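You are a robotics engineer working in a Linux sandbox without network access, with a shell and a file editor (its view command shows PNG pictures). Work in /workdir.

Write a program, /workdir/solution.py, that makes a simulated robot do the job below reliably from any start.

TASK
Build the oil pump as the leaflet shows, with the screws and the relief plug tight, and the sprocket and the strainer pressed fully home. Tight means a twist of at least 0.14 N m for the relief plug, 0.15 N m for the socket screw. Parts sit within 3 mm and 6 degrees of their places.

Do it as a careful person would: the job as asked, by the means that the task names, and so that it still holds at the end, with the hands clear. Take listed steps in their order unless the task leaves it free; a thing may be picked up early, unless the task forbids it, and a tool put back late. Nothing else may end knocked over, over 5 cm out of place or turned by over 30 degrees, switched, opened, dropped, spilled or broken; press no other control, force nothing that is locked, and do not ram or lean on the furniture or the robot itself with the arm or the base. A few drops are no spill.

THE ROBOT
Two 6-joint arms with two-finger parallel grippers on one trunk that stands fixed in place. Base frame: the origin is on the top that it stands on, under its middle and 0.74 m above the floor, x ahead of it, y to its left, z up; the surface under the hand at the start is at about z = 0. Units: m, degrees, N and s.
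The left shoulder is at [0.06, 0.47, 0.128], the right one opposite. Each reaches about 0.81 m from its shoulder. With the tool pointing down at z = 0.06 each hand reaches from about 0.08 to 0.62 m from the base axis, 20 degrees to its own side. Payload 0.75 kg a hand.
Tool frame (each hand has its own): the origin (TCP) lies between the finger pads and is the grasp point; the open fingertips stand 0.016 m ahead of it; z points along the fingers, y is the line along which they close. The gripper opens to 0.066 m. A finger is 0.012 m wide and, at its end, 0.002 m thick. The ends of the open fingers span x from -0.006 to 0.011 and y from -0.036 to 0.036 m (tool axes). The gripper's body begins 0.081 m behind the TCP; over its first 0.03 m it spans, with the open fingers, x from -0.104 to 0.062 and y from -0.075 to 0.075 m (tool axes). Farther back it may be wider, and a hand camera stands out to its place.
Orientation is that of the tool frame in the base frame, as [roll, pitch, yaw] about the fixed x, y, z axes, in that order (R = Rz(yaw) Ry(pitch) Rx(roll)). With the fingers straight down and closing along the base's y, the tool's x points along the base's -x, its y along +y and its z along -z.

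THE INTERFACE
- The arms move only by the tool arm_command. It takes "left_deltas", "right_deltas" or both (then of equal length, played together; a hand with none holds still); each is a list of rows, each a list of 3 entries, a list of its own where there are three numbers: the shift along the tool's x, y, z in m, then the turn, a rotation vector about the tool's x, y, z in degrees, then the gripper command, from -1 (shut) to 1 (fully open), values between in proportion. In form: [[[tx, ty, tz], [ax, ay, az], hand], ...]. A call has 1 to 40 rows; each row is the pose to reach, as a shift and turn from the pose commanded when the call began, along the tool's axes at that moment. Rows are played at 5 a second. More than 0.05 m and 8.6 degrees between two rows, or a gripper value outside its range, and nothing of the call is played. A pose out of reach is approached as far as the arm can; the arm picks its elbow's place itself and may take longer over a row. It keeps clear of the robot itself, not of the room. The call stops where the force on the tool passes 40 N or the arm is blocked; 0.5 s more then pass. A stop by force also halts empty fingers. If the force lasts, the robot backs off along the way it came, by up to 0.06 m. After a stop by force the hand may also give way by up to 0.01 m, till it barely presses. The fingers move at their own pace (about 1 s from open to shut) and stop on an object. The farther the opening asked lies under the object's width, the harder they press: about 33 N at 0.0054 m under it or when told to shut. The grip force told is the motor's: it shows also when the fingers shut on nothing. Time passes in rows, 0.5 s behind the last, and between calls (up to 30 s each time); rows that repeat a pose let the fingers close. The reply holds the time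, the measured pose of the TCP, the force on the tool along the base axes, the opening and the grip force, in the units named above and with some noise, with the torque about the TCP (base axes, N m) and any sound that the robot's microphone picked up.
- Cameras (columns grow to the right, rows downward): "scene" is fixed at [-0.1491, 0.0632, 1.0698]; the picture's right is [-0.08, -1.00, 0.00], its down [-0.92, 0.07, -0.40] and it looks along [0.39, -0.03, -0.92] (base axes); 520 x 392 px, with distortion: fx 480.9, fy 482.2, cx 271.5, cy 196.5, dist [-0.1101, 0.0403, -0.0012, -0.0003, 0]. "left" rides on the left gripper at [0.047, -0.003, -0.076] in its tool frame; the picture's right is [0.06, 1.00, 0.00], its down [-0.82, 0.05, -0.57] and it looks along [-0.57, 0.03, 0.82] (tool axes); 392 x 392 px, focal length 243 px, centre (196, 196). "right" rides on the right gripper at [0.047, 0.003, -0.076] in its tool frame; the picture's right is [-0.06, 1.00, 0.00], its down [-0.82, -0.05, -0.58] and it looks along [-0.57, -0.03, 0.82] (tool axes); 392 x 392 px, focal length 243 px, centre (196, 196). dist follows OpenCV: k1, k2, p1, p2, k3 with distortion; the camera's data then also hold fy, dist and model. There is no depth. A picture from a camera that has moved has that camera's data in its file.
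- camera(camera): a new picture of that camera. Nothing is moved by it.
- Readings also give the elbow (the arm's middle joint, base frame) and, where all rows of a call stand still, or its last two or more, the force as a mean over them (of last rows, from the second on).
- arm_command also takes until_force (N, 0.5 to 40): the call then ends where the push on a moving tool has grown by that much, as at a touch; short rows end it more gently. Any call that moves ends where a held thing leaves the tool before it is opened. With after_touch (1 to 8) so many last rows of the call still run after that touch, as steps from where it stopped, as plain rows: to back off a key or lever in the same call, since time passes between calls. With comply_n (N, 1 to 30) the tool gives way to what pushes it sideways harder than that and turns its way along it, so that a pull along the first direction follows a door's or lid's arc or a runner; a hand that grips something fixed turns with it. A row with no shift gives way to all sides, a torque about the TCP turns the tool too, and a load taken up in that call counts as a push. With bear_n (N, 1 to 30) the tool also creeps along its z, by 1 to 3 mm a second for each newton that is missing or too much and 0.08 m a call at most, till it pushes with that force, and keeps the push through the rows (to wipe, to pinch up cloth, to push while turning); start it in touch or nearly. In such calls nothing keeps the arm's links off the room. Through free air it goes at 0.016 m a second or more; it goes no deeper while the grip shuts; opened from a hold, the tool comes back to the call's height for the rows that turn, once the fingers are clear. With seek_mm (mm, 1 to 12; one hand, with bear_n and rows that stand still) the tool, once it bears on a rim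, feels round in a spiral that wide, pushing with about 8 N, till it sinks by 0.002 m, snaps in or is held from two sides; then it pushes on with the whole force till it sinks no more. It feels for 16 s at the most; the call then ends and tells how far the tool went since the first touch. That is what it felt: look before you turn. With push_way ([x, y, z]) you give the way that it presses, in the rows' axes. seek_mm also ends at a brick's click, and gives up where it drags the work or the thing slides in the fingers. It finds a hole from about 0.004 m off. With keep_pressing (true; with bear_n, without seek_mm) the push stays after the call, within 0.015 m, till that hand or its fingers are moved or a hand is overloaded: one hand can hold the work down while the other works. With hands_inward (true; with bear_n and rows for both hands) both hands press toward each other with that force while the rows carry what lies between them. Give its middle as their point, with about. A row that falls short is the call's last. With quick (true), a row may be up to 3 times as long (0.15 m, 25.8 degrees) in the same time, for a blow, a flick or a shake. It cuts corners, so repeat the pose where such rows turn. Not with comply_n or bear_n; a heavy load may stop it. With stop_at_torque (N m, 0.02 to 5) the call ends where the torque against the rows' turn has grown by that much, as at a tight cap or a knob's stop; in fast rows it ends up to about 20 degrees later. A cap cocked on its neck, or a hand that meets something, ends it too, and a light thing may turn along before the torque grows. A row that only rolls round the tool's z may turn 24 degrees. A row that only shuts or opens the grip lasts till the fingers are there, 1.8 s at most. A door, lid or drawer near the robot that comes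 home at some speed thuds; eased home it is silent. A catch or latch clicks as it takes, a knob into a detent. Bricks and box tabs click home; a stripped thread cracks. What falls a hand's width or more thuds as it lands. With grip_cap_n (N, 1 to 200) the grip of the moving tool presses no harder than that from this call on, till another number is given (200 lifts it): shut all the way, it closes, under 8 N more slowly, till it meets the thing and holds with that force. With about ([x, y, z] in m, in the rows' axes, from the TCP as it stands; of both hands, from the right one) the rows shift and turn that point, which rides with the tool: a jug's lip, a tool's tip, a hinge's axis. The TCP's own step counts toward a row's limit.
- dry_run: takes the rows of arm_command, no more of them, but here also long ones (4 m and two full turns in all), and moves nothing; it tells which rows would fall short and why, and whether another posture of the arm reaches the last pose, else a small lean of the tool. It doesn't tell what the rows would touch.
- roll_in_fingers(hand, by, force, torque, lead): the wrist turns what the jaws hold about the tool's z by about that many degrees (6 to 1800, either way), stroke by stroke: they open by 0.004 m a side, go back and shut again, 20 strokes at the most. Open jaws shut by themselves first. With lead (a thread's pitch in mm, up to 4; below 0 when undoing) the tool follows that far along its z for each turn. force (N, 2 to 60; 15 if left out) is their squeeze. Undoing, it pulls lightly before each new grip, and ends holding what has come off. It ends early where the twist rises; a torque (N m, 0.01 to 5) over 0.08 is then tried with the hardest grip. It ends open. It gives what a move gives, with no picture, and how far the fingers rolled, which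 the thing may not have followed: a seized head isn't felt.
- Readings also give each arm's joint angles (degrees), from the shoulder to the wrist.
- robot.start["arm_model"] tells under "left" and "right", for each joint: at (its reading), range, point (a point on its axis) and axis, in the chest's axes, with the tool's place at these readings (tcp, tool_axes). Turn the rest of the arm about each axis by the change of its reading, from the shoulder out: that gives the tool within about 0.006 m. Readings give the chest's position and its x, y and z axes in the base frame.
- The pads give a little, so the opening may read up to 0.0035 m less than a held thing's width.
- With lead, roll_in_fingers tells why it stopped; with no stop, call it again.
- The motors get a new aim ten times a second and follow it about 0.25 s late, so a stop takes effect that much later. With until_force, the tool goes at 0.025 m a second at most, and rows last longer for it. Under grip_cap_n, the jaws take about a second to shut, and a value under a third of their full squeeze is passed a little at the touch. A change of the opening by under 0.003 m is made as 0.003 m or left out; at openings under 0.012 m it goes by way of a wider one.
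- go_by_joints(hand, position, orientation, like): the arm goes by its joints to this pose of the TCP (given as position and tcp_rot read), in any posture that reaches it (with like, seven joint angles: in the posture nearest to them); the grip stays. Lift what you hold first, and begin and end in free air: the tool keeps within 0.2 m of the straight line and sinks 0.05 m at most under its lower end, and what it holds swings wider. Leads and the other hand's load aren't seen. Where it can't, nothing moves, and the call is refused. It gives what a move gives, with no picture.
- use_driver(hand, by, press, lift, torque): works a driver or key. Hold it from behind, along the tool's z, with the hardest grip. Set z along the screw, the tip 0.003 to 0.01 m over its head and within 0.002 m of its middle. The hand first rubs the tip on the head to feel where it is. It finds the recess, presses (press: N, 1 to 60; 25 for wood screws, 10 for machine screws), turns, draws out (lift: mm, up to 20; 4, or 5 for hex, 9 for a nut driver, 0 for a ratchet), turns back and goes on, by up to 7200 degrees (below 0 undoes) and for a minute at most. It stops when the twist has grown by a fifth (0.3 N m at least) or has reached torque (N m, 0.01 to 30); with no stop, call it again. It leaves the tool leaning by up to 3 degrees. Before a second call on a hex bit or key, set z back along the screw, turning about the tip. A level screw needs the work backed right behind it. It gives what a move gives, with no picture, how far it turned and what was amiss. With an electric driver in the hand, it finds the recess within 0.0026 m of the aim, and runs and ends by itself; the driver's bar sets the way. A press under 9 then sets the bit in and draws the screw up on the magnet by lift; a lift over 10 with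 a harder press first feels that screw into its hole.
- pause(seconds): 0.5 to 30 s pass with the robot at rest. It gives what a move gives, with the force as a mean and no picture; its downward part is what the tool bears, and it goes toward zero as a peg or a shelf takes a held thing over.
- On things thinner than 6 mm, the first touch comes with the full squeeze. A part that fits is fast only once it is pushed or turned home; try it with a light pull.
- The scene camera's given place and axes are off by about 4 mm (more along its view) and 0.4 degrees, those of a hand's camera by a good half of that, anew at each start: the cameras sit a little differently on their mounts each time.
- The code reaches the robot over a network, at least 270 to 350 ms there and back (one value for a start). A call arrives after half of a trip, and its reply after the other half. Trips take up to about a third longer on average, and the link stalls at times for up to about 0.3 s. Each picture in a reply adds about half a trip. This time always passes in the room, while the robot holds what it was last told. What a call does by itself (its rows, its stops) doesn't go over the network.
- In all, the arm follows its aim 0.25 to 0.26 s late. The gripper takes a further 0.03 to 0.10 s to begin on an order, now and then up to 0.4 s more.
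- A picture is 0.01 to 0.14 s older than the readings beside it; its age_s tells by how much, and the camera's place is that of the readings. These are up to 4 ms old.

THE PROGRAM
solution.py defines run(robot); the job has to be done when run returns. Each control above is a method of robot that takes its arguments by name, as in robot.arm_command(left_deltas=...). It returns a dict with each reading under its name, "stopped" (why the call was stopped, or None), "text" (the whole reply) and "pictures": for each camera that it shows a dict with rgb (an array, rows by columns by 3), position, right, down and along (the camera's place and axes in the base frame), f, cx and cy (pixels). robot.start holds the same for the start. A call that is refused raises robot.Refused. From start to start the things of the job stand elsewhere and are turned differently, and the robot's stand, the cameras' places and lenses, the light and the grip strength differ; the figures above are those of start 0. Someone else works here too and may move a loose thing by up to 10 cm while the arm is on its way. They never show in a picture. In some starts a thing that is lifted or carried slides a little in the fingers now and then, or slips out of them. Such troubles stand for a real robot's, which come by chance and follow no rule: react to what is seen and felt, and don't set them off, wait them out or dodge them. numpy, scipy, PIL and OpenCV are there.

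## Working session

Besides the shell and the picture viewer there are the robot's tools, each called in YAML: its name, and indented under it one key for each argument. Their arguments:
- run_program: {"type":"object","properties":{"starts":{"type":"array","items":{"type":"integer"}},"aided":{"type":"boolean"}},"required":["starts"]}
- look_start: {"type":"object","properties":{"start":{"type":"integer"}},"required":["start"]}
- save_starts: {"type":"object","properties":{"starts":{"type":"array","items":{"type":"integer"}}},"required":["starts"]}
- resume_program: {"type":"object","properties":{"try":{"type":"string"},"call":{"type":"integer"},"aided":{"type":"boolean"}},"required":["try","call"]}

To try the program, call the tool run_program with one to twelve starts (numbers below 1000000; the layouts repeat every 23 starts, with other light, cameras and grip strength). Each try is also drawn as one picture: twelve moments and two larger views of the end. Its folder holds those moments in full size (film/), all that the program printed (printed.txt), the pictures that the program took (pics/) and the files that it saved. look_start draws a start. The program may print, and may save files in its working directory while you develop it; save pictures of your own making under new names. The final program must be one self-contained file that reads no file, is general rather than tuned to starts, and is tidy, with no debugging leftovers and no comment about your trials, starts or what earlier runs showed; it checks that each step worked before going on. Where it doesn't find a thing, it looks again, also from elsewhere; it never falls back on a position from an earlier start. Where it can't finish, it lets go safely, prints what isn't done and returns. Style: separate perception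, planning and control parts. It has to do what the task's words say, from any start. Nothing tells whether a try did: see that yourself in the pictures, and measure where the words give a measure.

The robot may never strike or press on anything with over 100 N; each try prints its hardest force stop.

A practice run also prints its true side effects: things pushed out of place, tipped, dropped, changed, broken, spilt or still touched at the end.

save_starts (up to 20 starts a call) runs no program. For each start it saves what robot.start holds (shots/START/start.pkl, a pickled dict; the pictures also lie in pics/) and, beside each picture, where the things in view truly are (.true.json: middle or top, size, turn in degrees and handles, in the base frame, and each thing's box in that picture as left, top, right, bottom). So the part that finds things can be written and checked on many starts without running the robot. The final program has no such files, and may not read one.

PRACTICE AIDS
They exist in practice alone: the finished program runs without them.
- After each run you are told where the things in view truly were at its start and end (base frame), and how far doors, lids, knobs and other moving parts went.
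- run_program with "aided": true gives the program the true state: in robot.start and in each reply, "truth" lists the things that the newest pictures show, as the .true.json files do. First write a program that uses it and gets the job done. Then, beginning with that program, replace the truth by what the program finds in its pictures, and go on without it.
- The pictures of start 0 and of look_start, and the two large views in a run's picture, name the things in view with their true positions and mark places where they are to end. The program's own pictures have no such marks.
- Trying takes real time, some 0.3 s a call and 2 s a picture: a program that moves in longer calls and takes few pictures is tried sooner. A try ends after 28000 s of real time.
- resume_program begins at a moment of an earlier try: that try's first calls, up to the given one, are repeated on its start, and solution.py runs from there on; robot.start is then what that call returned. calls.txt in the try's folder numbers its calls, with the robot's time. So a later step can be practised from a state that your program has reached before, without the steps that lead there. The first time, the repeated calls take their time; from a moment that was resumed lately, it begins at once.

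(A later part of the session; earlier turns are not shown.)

```bash
cd /workdir && wc -l src/* dev/*.py
```

```text
    13 src/00_head.py
   139 src/10_geom.py
    93 src/20_shape.py
   169 src/30_things.py
    63 src/35_parts.py
    87 src/40_view.py
   206 src/45_fit.py
    47 src/55_bench.py
    40 src/57_overview.py
    71 src/60_chain.py
    63 src/62_calibration.py
   228 src/65_arm.py
    47 src/67_eye.py
   170 src/70_planner.py
   244 src/80_hand.py
   125 src/90_job.py
    17 dev/an1.py
    30 dev/an10.py
    21 dev/an2.py
    34 dev/an3.py
     8 dev/an4.py
    18 dev/an5.py
    10 dev/an6.py
    11 dev/an7.py
    27 dev/an8.py
    15 dev/an9.py
    56 dev/ba0.py
    31 dev/base0.py
    58 dev/cal.py
    56 dev/cal1.py
    53 dev/cal2.py
    56 dev/cal3.py
    11 dev/e1.py
     5 dev/e2.py
    16 dev/e3.py
     7 dev/ed.py
    24 dev/exp1.py
    23 dev/exp10.py
    17 dev/exp11.py
    11 dev/exp12.py
    14 dev/exp13.py
    14 dev/exp14.py
    10 dev/exp15.py
    10 dev/exp16.py
    18 dev/exp17.py
     8 dev/exp18.py
    14 dev/exp19.py
    42 dev/exp2.py
    18 dev/exp20.py
    11 dev/exp21.py
    33 dev/exp3.py
    25 dev/exp4.py
    27 dev/exp5.py
    16 dev/exp6.py
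    43 dev/exp7.py
    14 dev/exp8.py
    24 dev/exp9.py
    28 dev/kin.py
    12 dev/leads.py
    29 dev/leads2.py
    17 dev/lib.py
    28 dev/mont.py
    69 dev/rec.py
   131 dev/scrap.py
    10 dev/see.py
  3085 total
```

```bash
cd /workdir && cat src/00_head.py src/10_geom.py src/20_shape.py
```

```text
"""Builds the gear oil pump of the leaflet with two soft-jointed arms.

Parts of the program, in order: geometry helpers, shapes of the things, perception, arm control,
planning, and the assembly steps. Lengths are in mm and angles in degrees, except at the robot's interface.
"""
import itertools
from dataclasses import dataclass

import cv2
import numpy as np
from scipy.ndimage import map_coordinates
from scipy.spatial import ConvexHull

# ---------------------------------------------------------------------------------------------------------
# Geometry helpers
# ---------------------------------------------------------------------------------------------------------

UP = np.array([0.0, 0.0, 1.0])


def rotation(vector):
    """Rotation matrix of a rotation vector in degrees."""
    return cv2.Rodrigues(np.radians(np.asarray(vector, float)))[0]


def rotation_vector(R):
    axis = np.array([R[2, 1] - R[1, 2], R[0, 2] - R[2, 0], R[1, 0] - R[0, 1]]) / 2
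    sine, cosine = np.linalg.norm(axis), (np.trace(R) - 1) / 2
    if sine < 1e-7:
        return np.degrees(axis if cosine > 0 else cv2.Rodrigues(R)[0].ravel())
    return axis / sine * np.degrees(np.arctan2(sine, cosine))


def from_angles(roll, pitch, yaw):
    return rotation((0, 0, yaw)) @ rotation((0, pitch, 0)) @ rotation((roll, 0, 0))


def to_angles(R):
    return np.degrees([np.arctan2(R[2, 1], R[2, 2]), -np.arcsin(R[2, 0]), np.arctan2(R[1, 0], R[0, 0])])


def nearest_rotation(M):
    u, _, vt = np.linalg.svd(M)
    return u @ vt


def pose(p=(0, 0, 0), R=None):
    T = np.eye(4)
    T[:3, 3] = p
    if R is not None:
        T[:3, :3] = R
    return T


def flat_pose(x, y, z=0.0, yaw=0.0):
    return pose((x, y, z), rotation((0, 0, yaw)))


def inverse(T):
    return pose(-T[:3, :3].T @ T[:3, 3], T[:3, :3].T)


def apply(T, points):
    return np.asarray(points, float) @ T[:3, :3].T + T[:3, 3]


def shifted(T, shift):
    return pose(T[:3, 3] + shift, T[:3, :3])


def nudged(T, step):
    """The pose shifted by step[:3] and turned about its own origin by step[3:], both in the outer frame."""
    return pose(T[:3, 3] + step[:3], rotation(step[3:]) @ T[:3, :3])


def difference(A, B):
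    """The step that takes B to A."""
    return np.r_[A[:3, 3] - B[:3, 3], rotation_vector(A[:3, :3] @ B[:3, :3].T)]


def lever(offset):
    """Turns a step of a body's origin into the step of a point that lies offset from it."""
    M = np.eye(6)
    M[:3, 3:] = np.radians(np.cross(np.eye(3), offset).T)
    return M


def between(A, B, count):
    """So many poses in even steps from A to B, without A."""
    return [nudged(A, difference(B, A) * (k + 1) / count) for k in range(count)]


def pointing_down(yaw, pitch=0.0):
    """The tool's axes with the fingers down, leaning forward by pitch; its camera is on the side away from yaw."""
    return rotation((0, 0, yaw)) @ rotation((0, -pitch, 0)) @ np.diag([-1.0, 1.0, -1.0])


def yaw_of(T):
    return np.degrees(np.arctan2(T[1, 0] - T[0, 1], T[0, 0] + T[1, 1]))


def tilt_of(T):
    return np.degrees(np.arccos(np.clip(T[2, 2], -1, 1)))


def wrapped(angle, period=360.0):
    return (angle + period / 2) % period - period / 2


def nearest_look_alike(T, before, symmetry):
    """Of the level poses that look the same, the one that is turned most like the one before."""
    if before is None:
        return T
    turn = wrapped(yaw_of(T) - yaw_of(before), symmetry) if symmetry else 0.0
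    return flat_pose(*T[:3, 3], yaw_of(before) + turn)


def heading(angle):
    return np.array([np.cos(np.radians(angle)), np.sin(np.radians(angle)), 0.0])


def unit(v):
    return v / np.maximum(np.linalg.norm(v, axis=-1, keepdims=True), 1e-9)


def arc(x, y, r, start=0.0, end=360.0, count=None):
    """Points on a circle's arc, counterclockwise."""
    count = count or max(3, int(abs(end - start) / 360 * max(24, 3 * r)) + 1)
    a = np.radians(np.linspace(start, end, count))
    return np.c_[x + r * np.cos(a), y + r * np.sin(a)]


def rectangle(hx, hy, r=0.0, x=0.0, y=0.0):
    """A closed counterclockwise outline with corners of radius r."""
    corners = [arc(x + sx * (hx - r), y + sy * (hy - r), r, a, a + 90, 7 if r else 1)
               for sx, sy, a in ((1, 1, 0), (-1, 1, 90), (-1, -1, 180), (1, -1, 270))]
    return np.vstack(corners + [corners[0][:1]])


def box_surface(low, high, spacing):
    steps = [np.linspace(a, b, int(np.ceil((b - a) / spacing)) + 1) for a, b in zip(low, high)]
    grid = np.stack(np.meshgrid(*steps), -1).reshape(-1, 3)
    return grid[((grid == low) | (grid == high)).any(1)]


def toothed(count, flank):
    """The closed outline of a wheel with a tooth on its x axis; a flank is (radius, half width) from root to tip."""
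    flank = np.asarray(flank, float)
    tooth = np.vstack([flank * (1, -1), flank[::-1]])
    return np.vstack([tooth @ rotation((0, 0, 360 * k / count))[:2, :2].T for k in range(count)] + [tooth[:1]])


# ---------------------------------------------------------------------------------------------------------
# Shapes: what a thing hides, and which of its edges show in which colour channel
# ---------------------------------------------------------------------------------------------------------

BRIGHT, BLUE, RED, GOLD, GREEN, ANY = range(6)


class Shape:
    """A rigid thing as convex solids, edge samples and upright cylinder walls, in its own frame.

    An edge sample has a point, a tangent, an outward direction, a colour channel, a sign that is +1 where
    the channel is higher on the inner side, and a flag for edges that show only where they face away.
    """

    def __init__(self):
        self.solids = []
        self.samples = np.zeros((0, 12))
        self.walls = []

    def hull(self, points):
        points = np.asarray(points, float)
        planes = np.unique(ConvexHull(points).equations.round(4), axis=0)
        self.solids.append((points, planes))
        return self

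    def prism(self, outline, z0, z1):
        return self.hull([(x, y, z) for x, y in outline for z in (z0, z1)])

    def cylinder(self, x, y, r, z0, z1):
        return self.prism(arc(x, y, r, count=17), z0, z1)

    def edge(self, outline, z, channel, sign, spacing=2.0, count=None, far_only=False):
        """Samples a level edge whose inner side lies to the left."""
        outline = np.asarray(outline, float)
        steps = np.diff(outline, axis=0)
        along = np.r_[0, np.cumsum(np.linalg.norm(steps, axis=1))]
        count = count or max(2, int(along[-1] / spacing))
        s = (np.arange(count) + 0.5) / count * along[-1]
        points = np.c_[np.interp(s, along, outline[:, 0]), np.interp(s, along, outline[:, 1]), np.full(count, z)]
        tangent = np.c_[unit(steps[np.searchsorted(along, s) - 1]), np.zeros(count)]
        rows = np.c_[points, tangent, np.cross(tangent, UP), np.tile((channel, sign, far_only), (count, 1))]
        self.samples = np.vstack([self.samples, rows])
        return self

    def line(self, a, b, outward, channel, sign, count):
        """Samples a straight edge that runs in any direction."""
        a, b = np.asarray(a, float), np.asarray(b, float)
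        points = a + (np.arange(count)[:, None] + 0.5) / count * (b - a)
        rest = np.tile([*unit(b - a), *outward, channel, sign, 0], (count, 1))
        self.samples = np.vstack([self.samples, np.c_[points, rest]])
        return self

    def ring(self, x, y, r, z, channel, sign, count=24, far_only=False):
        return self.edge(arc(x, y, r, count=3 * count + 1), z, channel, sign, count=count, far_only=far_only)

    def hole(self, x, y, r, z, count=20):
        return self.ring(x, y, r, z, BRIGHT, -1, count)

    def wall(self, x, y, r, z0, z1, channel, sign):
        self.walls.append((x, y, r, z0, z1, channel, sign))
        return self

    def corners(self):
        return np.vstack([points for points, _ in self.solids])

    def edges_from(self, eye):
        """All edge samples, with the outlines that the round walls have from this point of view."""
        rows = [self.samples]
        for x, y, r, z0, z1, channel, sign in self.walls:
            to_eye = eye[:2] - (x, y)
            bearing = np.degrees(np.arctan2(to_eye[1], to_eye[0]))
            spread = np.degrees(np.arccos(min(r / max(np.linalg.norm(to_eye), 1e-6), 1.0)))
            for side in (-1, 1):
                out = heading(bearing + side * spread)
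                for z in np.linspace(z0, z1, max(3, int((z1 - z0) / 1.2))):
                    rows.append([[x + r * out[0], y + r * out[1], z, *UP, *out, channel, sign, 0]])
        return np.vstack(rows)

    def hides(self, eye, points):
        """Which of the points lie behind or inside the thing, all in its own frame."""
        hidden = np.zeros(len(points), bool)
        rays = points - eye
        for _, planes in self.solids:
            height = planes[:, :3] @ eye + planes[:, 3]
            rate = rays @ planes[:, :3].T
            rate[np.abs(rate) < 1e-9] = 1e-9
            crossing = -height / rate
            enter = np.where(rate < 0, crossing, 0.0).max(axis=1)
            leave = np.where(rate > 0, crossing, 1.0).min(axis=1)
            hidden |= np.maximum(enter, 0.0) < np.minimum(leave, 1.0) - 1e-4
        return hidden
```

```bash
cd /workdir && cat src/30_things.py src/35_parts.py src/40_view.py
```

```text
# ---------------------------------------------------------------------------------------------------------
# The things of the job, each in its own frame: origin under its middle, z up
# ---------------------------------------------------------------------------------------------------------

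PLATE_TOP, BODY_TOP, POCKET_FLOOR, COLLAR_TOP, TRAY_TOP = 8.0, 51.5, 27.0, 63.5, 14.7
SHAFT_AT, IDLER_AT, STRAINER_AT, RELIEF_AT = (0, 16), (0, -16), (0, 78), (0, -78)
DOWELS_AT = [(-31, 16), (31, -16)]
SCREWS_AT = [(29, 45), (-29, -45), (-29, 45), (29, -45)]


def body_shape():
    """The pump body on its blue plate."""
    s = Shape().prism(rectangle(70, 115), 0, PLATE_TOP).prism(rectangle(42, 58, 12.3), PLATE_TOP, POCKET_FLOOR)
    s.edge(rectangle(69.8, 114.7), 0, BLUE, 1, 3.0).edge(rectangle(69.8, 114.7), PLATE_TOP, BLUE, 1, 3.0, far_only=True)
    for x in (-58, 58):
        for y in (-103, 103):
            s.cylinder(x, y, 7.2, PLATE_TOP, 15.5).ring(x, y, 8.3, 9.0, BLUE, -1, 16)
    flank = np.vstack([[(19, -58)], arc(29.7, -45.7, 12.3, 270, 360), arc(29.7, 45.7, 12.3, 0, 90), [(19, 58)]])
    lobe = np.vstack([[(16, 58)], arc(0, 78, 16, 0, 180), [(-16, 58)]])
    for side in (1, -1):
        s.prism(flank * side, PLATE_TOP, BODY_TOP - 1).prism(rectangle(19, 11, y=47) * side, PLATE_TOP, BODY_TOP - 1)
        s.prism(lobe * side, PLATE_TOP, BODY_TOP).edge(lobe * side, PLATE_TOP, BLUE, -1, 3.0)
        s.edge(flank * side, BODY_TOP, BRIGHT, 1).edge(flank * side, PLATE_TOP, BLUE, -1, 3.0)
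        s.edge(arc(*SHAFT_AT, 19.9, -25, 205) * side, BODY_TOP, BRIGHT, -1)
    for x, y in SCREWS_AT + DOWELS_AT:
        s.hole(x, y, 4.05, BODY_TOP, 16)
    s.edge(lobe, BODY_TOP, BRIGHT, 1).hole(*STRAINER_AT, 8.45, BODY_TOP, 24)
    s.cylinder(*RELIEF_AT, 15, BODY_TOP, COLLAR_TOP).ring(*RELIEF_AT, 15.1, COLLAR_TOP, BRIGHT, 1, 30)
    return s


def tray_shape(half_width):
    s = Shape().prism(rectangle(90, half_width), 0, 3.6).prism(rectangle(70, half_width), 0, TRAY_TOP)
    s.edge(rectangle(90, half_width), 0, RED, 1, 2.5)
    for side in (1, -1):
        end = np.array([(72, -half_width), (90, -half_width), (90, half_width), (72, half_width)])
        s.edge(end * side, 3.6, RED, 1, 2.5, far_only=True)
        s.edge(np.array([(67, half_width), (-67, half_width)]) * side, TRAY_TOP, RED, 1, 2.5, far_only=True)
        s.cylinder(80 * side, 0, 7.2, 0, 11).ring(80 * side, 0, 8.3, 4.6, RED, -1)
    return s


def rod_shape(length):
    return Shape().cylinder(0, 0, 6, 0, length).ring(0, 0, 5.95, length - 1.4, BRIGHT, 1).ring(0, 0, 5.9, 0.7, ANY, 0)


def with_teeth(shape, z):
    outline = toothed(9, [(11.95, 2.8), (15.5, 2.7), (18.3, 1.4)])
    return shape.cylinder(0, 0, 17, z, z + 24).edge(outline, z + 23.8, BRIGHT, 1, count=135)


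def pin_shape():
    return rod_shape(37).wall(0, 0, 5.9, 3, 35, ANY, 0)


def drive_gear_shape():
    return with_teeth(rod_shape(92).wall(0, 0, 5.9, 50, 88, ANY, 0), 13)


def idler_gear_shape():
    return with_teeth(Shape(), 0).hole(0, 0, 5.95, 23.6)


def dowel_shape():
    s = Shape().cylinder(0, 0, 4, 0, 24).wall(0, 0, 3.9, 3, 22, ANY, 0)
    return s.ring(0, 0, 3.6, 22.9, ANY, 0, 16, far_only=True).ring(0, 0, 3.9, 0.7, ANY, 0, 16)


def piston_shape():
    return Shape().cylinder(0, 0, 7, 0, 22).ring(0, 0, 7.1, 21.3, BRIGHT, 1).ring(0, 0, 7, 0.5, ANY, 0)


def spring_shape():
    return Shape().cylinder(0, 0, 6, 0, 21).ring(0, 0, 5.9, 20.5, GREEN, 1, far_only=True).wall(0, 0, 6.1, 12, 20, GREEN, 1)


def plug_shape():
    head = arc(0, 0, 13.8, count=7)
    return Shape().cylinder(0, 0, 7, 0, 6).prism(head, 6, 19).edge(head, 18.9, BRIGHT, 1, count=48)


def cover_shape():
    rib = np.array([(-3.1, 2), (-3.1, -41), (3.1, -41), (3.1, 2)])
    s = Shape().prism(rectangle(42, 58, 12), 0, 9.2).edge(rectangle(41.9, 57.6, 11.9), 9.2, BRIGHT, 1, count=150)
    for x, y in SCREWS_AT:
        s.hole(x, y, 4.5, 9.2, 16)
    for x, y in DOWELS_AT:
        s.hole(x, y, 4.3, 9.2, 16)
    s.cylinder(*SHAFT_AT, 13.6, 9.2, 26.7).ring(*SHAFT_AT, 13.6, 26.6, BRIGHT, 1, 30).hole(*SHAFT_AT, 6.2, 26.6)
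    return s.prism(rib, 9.2, 18.3).edge(rib, 18.3, BRIGHT, 1, count=30).edge(rib, 9.2, BRIGHT, -1, count=30)


def screw_shape():
    s = Shape().cylinder(0, 0, 4, 0, 20).cylinder(0, 0, 6.5, 20, 28).ring(0, 0, 3.9, 0.7, ANY, 0, 16)
    return s.ring(0, 0, 6.5, 27.5, BRIGHT, 1).hole(0, 0, 3.1, 27.5, 12)


def seal_shape():
    return Shape().cylinder(0, 0, 12, 0, 9).ring(0, 0, 12.3, 6.5, RED, 1, 30).ring(0, 0, 5.9, 6.5, RED, -1)


def sprocket_shape():
    s = Shape().cylinder(0, 0, 24, 0, 6).edge(toothed(18, [(23.2, 3), (27.2, 1)]), 5.7, GOLD, -1, count=108)
    return s.cylinder(0, 0, 12.8, 6, 18).ring(0, 0, 12.8, 17.6, BRIGHT, 1).hole(0, 0, 6.05, 17.6)


def strainer_shape():
    s = Shape().cylinder(0, 0, 8, 0, 68).wall(0, 0, 7.9, 22, 64, ANY, 0).ring(0, 0, 11, 15.6, BRIGHT, 1)
    return s.cylinder(0, 0, 25, 68, 80).ring(0, 0, 25.1, 80, BRIGHT, 1, 48).ring(0, 0, 25, 67.8, ANY, 0, 48)


def key_shape():
    return Shape().cylinder(0, 0, 5, 0, 106).prism(rectangle(9, 40), 104, 125)


def leaflet_shape():
    """The leaflet on its stand, from the middle of its lower edge, leaning back along x."""
    s = Shape().hull([(x, y, z) for x, z in ((0, 0), (147, 266), (195, 0)) for y in (-210, 210)])
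    for side in (1, -1):
        s.line((0, 210 * side, 0), (147, 210 * side, 266), (0, side, 0), BRIGHT, 1, 40)
    s.line((0, -210, 0), (0, 210, 0), (-1, 0, 0), BRIGHT, 1, 60)
    return s.line((147, -210, 266), (147, 210, 266), unit(np.array([147, 0, 266])), BRIGHT, 1, 40)


def trunk_shape(shoulders):
    """The robot's mast and the feet of its arms."""
    s = Shape().cylinder(0, 0, 55, 0, 900)
    for x, y, _ in shoulders:
        s.cylinder(x, y, 100, 0, 12).cylinder(x, y, 70, 0, 80)
    return s


FINGER_SECTIONS = np.array([(16, 3.5, 0, 2.2), (14, 7.8, 0.2, 3.6), (-18, 15, 3.4, 17), (-46, 27, 6.5, 24),
                            (-56, 28, 7, 29), (-81, 24, 7, 29)])
FINGERTIP = np.array([0.0, 0.0, 16.0])
GRIPPER_BOXES = [((-22, -78, -115), (22, 78, -81)), ((-120, -22, -150), (-60, 22, -100)),
                 ((38, -14, -90), (62, 14, -70)), ((-35, -35, -230), (35, 35, -120))]


def gripper_points(opening):
    """Points all over the fingers and the gripper's body, in the tool's frame."""
    depths = np.r_[16, 14:-82:-6]
    half, inner, outer = (np.interp(-depths, -FINGER_SECTIONS[:, 0], FINGER_SECTIONS[:, k]) for k in (1, 2, 3))
    fingers = [np.c_[half * across, side * (opening / 2 + face), depths]
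               for across in (-1, -0.5, 0, 0.5, 1) for face in (inner, outer) for side in (1, -1)]
    return np.vstack(fingers + [box_surface(low, high, 14) for low, high in GRIPPER_BOXES])


def fingers_shape(opening):
    """The fingers in the tool's frame."""
    s = Shape()
    for side in (1, -1):
        for first, last in ((0, 2), (2, 3), (3, 5)):
            s.hull([(x, side * (opening / 2 + y), z) for z, half, inner, outer in FINGER_SECTIONS[first:last + 1]
                    for x in (-half, half) for y in (inner, outer)])
    return s


def finger_edges(opening):
    """The edges of the fingers that the hand's camera sees."""
    s = Shape()
    for side in (1, -1):
        for a, b, outward, count in (((7.73, 3.44, 14), (14.31, 16.93, -18), (1, 0, 0.3), 40),
                                     ((-3.13, 0.26, 14), (-20.89, 5.19, -35), (0, -side, 0), 50),
                                     ((2.2, 0.08, 16.23), (-2.2, 0.08, 16.23), (0, -side, 0), 8)):
            s.line(*(np.array([a, b]) + (0, opening / 2, 0)) * (1, side, 1), outward, BRIGHT, -1, count)
    return s


# ---------------------------------------------------------------------------------------------------------
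# The parts in the leaflet's order, and how each is held and fitted
# ---------------------------------------------------------------------------------------------------------

COVER_TOP, SHAFT_TOP, DOWEL_TOP = BODY_TOP + 9.2, 106.0, 65.3


@dataclass(eq=False)
class Part:
    """Heights are those of the part's foot over the bench; the hold is a point of the part, for the fingertips."""

    name: str
    shape: Shape
    seat: tuple              # its tray, and x, y, z and turn in that; None for a part that lies loose
    hold: tuple
    width: float             # between the fingers
    place: tuple             # x and y on the body
    mouths: tuple            # where it enters a hole or meets a pin, from the top down
    let_go: float
    home: float
    push: float = 0.0        # N, for a press fit
    snaps: bool = False
    pressed_at: tuple = None  # the opening of the fingers that press it home, and the height that they bear on
    squeeze: float = 200.0   # N, at most
    grasp_period: float = 0  # the fingers close along its x, or multiples of this from it; 0 for any way
    period: float = 0        # the turns in which it fits; 0 for any
    symmetry: float = 0      # the turn after which it looks the same; 0 if it is round
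    lead: float = 0.0        # of its thread
    turned_at: float = 0.0   # the height on it of the fingertips that turn it
    tight: float = 0.0       # N m
    pose: np.ndarray = None
    information: np.ndarray = None


def list_parts():
    parts = [
        Part("idler pin", pin_shape(), ("left", 45, -25, 4), (0, 0, 29), 12, IDLER_AT, (POCKET_FLOOR,), 16, 14),
        Part("drive gear", drive_gear_shape(), ("left", 45, 30, 4, -90), (0, 0, 72), 12, SHAFT_AT,
             (BODY_TOP - 13, POCKET_FLOOR), 16, 14, symmetry=40),
        Part("idler gear", idler_gear_shape(), None, (0, 0, 17), 36, (0, -16), (BODY_TOP,), 36.5, POCKET_FLOOR,
             grasp_period=20, period=40, symmetry=40)]
    for number, (seat, place) in enumerate(zip((-48, -8), DOWELS_AT), 1):
        parts.append(Part(f"dowel {number}", dowel_shape(), ("left", seat, -30, 4), (0, 0, 17.5), 8, place,
                          (BODY_TOP,), 41.3, 41.3, push=30, pressed_at=(0, 24)))
    parts += [
        Part("relief piston", piston_shape(), ("right", 20, 36, 4), (0, 0, 17), 14, RELIEF_AT, (COLLAR_TOP,), 49, 14),
        Part("relief spring", spring_shape(), ("right", 20, 0, 4), (0, 0, 16), 12, RELIEF_AT, (COLLAR_TOP,), 50, 36,
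             squeeze=10),
        Part("relief plug", plug_shape(), ("right", -30, -38, 9, -60), (0, 0, 11), 24, RELIEF_AT, (COLLAR_TOP,), 62, 58,
             grasp_period=60, symmetry=60, lead=1.35, turned_at=11, tight=0.14),
        Part("cover", cover_shape(), None, (*SHAFT_AT, 14), 27.5, (0, 0), (SHAFT_TOP, DOWEL_TOP), BODY_TOP + 0.5,
             BODY_TOP, grasp_period=180, period=360, symmetry=360)]
    for number, (seat, place) in enumerate(zip(((-48, 36), (-14, 36), (-48, 0), (-14, 0)), SCREWS_AT), 1):
        parts.append(Part(f"screw {number}", screw_shape(), ("right", *seat, 4), (0, 0, 21.5), 13, place,
                          (COVER_TOP,), BODY_TOP - 2, 42, lead=1.25, turned_at=23.5, tight=0.15))
    return parts + [
        Part("shaft seal", seal_shape(), None, (0, 0, 2.5), 24, SHAFT_AT, (SHAFT_TOP,), 79.4, 79.4, push=22, pressed_at=(16, 9)),
        Part("sprocket", sprocket_shape(), None, (0, 0, 8), 25.6, SHAFT_AT, (SHAFT_TOP,), 89.3, 89.3, push=35, snaps=True,
             pressed_at=(16, 18), symmetry=20),
        Part("strainer", strainer_shape(), ("left", -45, 30, 4), (0, 0, 69), 50, STRAINER_AT, (BODY_TOP,), 38, 38,
             push=35, snaps=True, pressed_at=(24, 80))]


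# ---------------------------------------------------------------------------------------------------------
# Perception: pictures and edge fitting
# ---------------------------------------------------------------------------------------------------------

class View:
    """One picture with its lens, split into the colour channels that the edge search uses."""

    MIX = np.array([[0.33, 0.45, 0.22], [-0.8, 0.0, 0.8], [1.0, -1.0, 0.0], [0.4, 0.3, -0.7], [-1.0, 1.0, 0.0]])

    def __init__(self, picture):
        self.rgb = np.asarray(picture["rgb"], np.float32)
        self.focal = np.array([picture["f"], picture.get("fy", picture["f"])], float)
        self.centre = np.array([picture["cx"], picture["cy"]], float) - 0.5
        self.free = np.ones(self.rgb.shape[:2], np.uint8)
        if np.any(picture.get("dist", 0)):
            self.straighten(np.asarray(picture["dist"], float))
        axes = np.array([picture["right"], picture["down"], picture["along"]]).T
        self.told_pose = pose(np.asarray(picture["position"]) * 1000, nearest_rotation(axes))
        self.smooth = cv2.GaussianBlur(self.rgb, (0, 0), 0.6)
        self.height, self.width = self.free.shape

    def straighten(self, distortion, border=20):
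        """Takes the lens's distortion out of the picture."""
        before, after = (np.r_[np.c_[np.diag(self.focal), self.centre + shift], [(0, 0, 1)]] for shift in (0, border))
        size = tuple(int(n) + 2 * border for n in self.free.shape[::-1])
        maps = cv2.initUndistortRectifyMap(before, distortion, None, after, size, cv2.CV_32FC1)
        self.rgb = cv2.remap(self.rgb, *maps, cv2.INTER_CUBIC, borderMode=cv2.BORDER_REPLICATE)
        self.free, self.centre = cv2.remap(self.free, *maps, cv2.INTER_NEAREST), self.centre + border

    def project(self, points):
        """Pixels of points given in the camera's frame."""
        return points[..., :2] / np.maximum(points[..., 2:], 1.0) * self.focal + self.centre

    def silhouette(self, shape, in_camera, margin=0):
        mask = np.zeros_like(self.free)
        for points, _ in shape.solids:
            pixels = self.project(apply(in_camera, points)).clip(-2000, 2000)
            cv2.fillConvexPoly(mask, cv2.convexHull(np.int32(pixels.round())), 1)
        if margin:
            mask = cv2.dilate(mask, cv2.getStructuringElement(cv2.MORPH_ELLIPSE, (2 * margin + 1,) * 2))
        return mask

    def is_free(self, pixels):
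        column, row = np.int32(pixels[..., 0].round()), np.int32(pixels[..., 1].round())
        inside = (column >= 3) & (column < self.width - 3) & (row >= 3) & (row < self.height - 3)
        return inside & (self.free[row.clip(0, self.height - 1), column.clip(0, self.width - 1)] > 0)

    def colours(self, pixels):
        flat = pixels.reshape(-1, 2)
        values = [map_coordinates(self.smooth[..., c], (flat[:, 1], flat[:, 0]), order=1, mode="nearest")
                  for c in range(3)]
        return np.stack(values, -1).reshape(pixels.shape[:-1] + (3,))

    def place_edges(self, edges, in_camera):
        """Pixels of edge samples and their outward normals in the picture."""
        points = apply(in_camera, edges[:, :3])
        pixels = self.project(points)
        tangent = unit(self.project(points + 0.1 * edges[:, 3:6] @ in_camera[:3, :3].T) - pixels)
        outward = self.project(points + 0.1 * edges[:, 6:9] @ in_camera[:3, :3].T) - pixels
        normals = np.c_[tangent[:, 1], -tangent[:, 0]]
        return pixels, normals * np.sign((normals * outward).sum(1) + 1e-12)[:, None]

    def edge_responses(self, edges, pixels, normals, reach, step=0.5):
        """How much each place along each normal looks like the wanted edge: (offsets, responses)."""
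        offsets = np.arange(-reach - 1, reach + 1.01, step)
        sideways = np.array([-0.8, 0.8])[:, None, None, None] * np.c_[-normals[:, 1], normals[:, 0]][:, None]
        colours = self.colours(pixels[:, None] + offsets[:, None] * normals[:, None] + sideways).mean(0)
        gap = int(round(1 / step))
        drop = colours[:, :-2 * gap] - colours[:, 2 * gap:]
        channel, sign = edges[:, 9].astype(int), edges[:, 10:11]
        response = np.einsum("nkc,nc->nk", drop, self.MIX[np.minimum(channel, GREEN)])
        response = np.where(sign == 0, np.abs(response), response * sign)
        response[channel == ANY] = np.linalg.norm(drop[channel == ANY], axis=2) / 1.5
        return offsets[gap:-gap], response

    def find_edges(self, edges, pixels, normals, reach):
        """The offset along each normal to the likeliest edge, and that edge's contrast."""
        offsets, response = self.edge_responses(edges, pixels, normals, reach)
        mid = response[:, 1:-1]
        peaks = (mid >= response[:, :-2]) & (mid > response[:, 2:])
        merit = np.where(peaks, np.sqrt(np.maximum(mid, 0)), 0) * np.exp(-0.5 * (offsets[1:-1] / reach) ** 2)
        rows, best = np.arange(len(edges)), merit.argmax(1) + 1
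        a, b, c = response[rows, best - 1], response[rows, best], response[rows, best + 1]
        fraction = np.clip(0.5 * (a - c) / np.minimum(a - 2 * b + c, -1e-6), -0.5, 0.5)
        return offsets[best] + fraction * (offsets[1] - offsets[0]), np.where(merit.max(1) > 0, b, 0.0)
```

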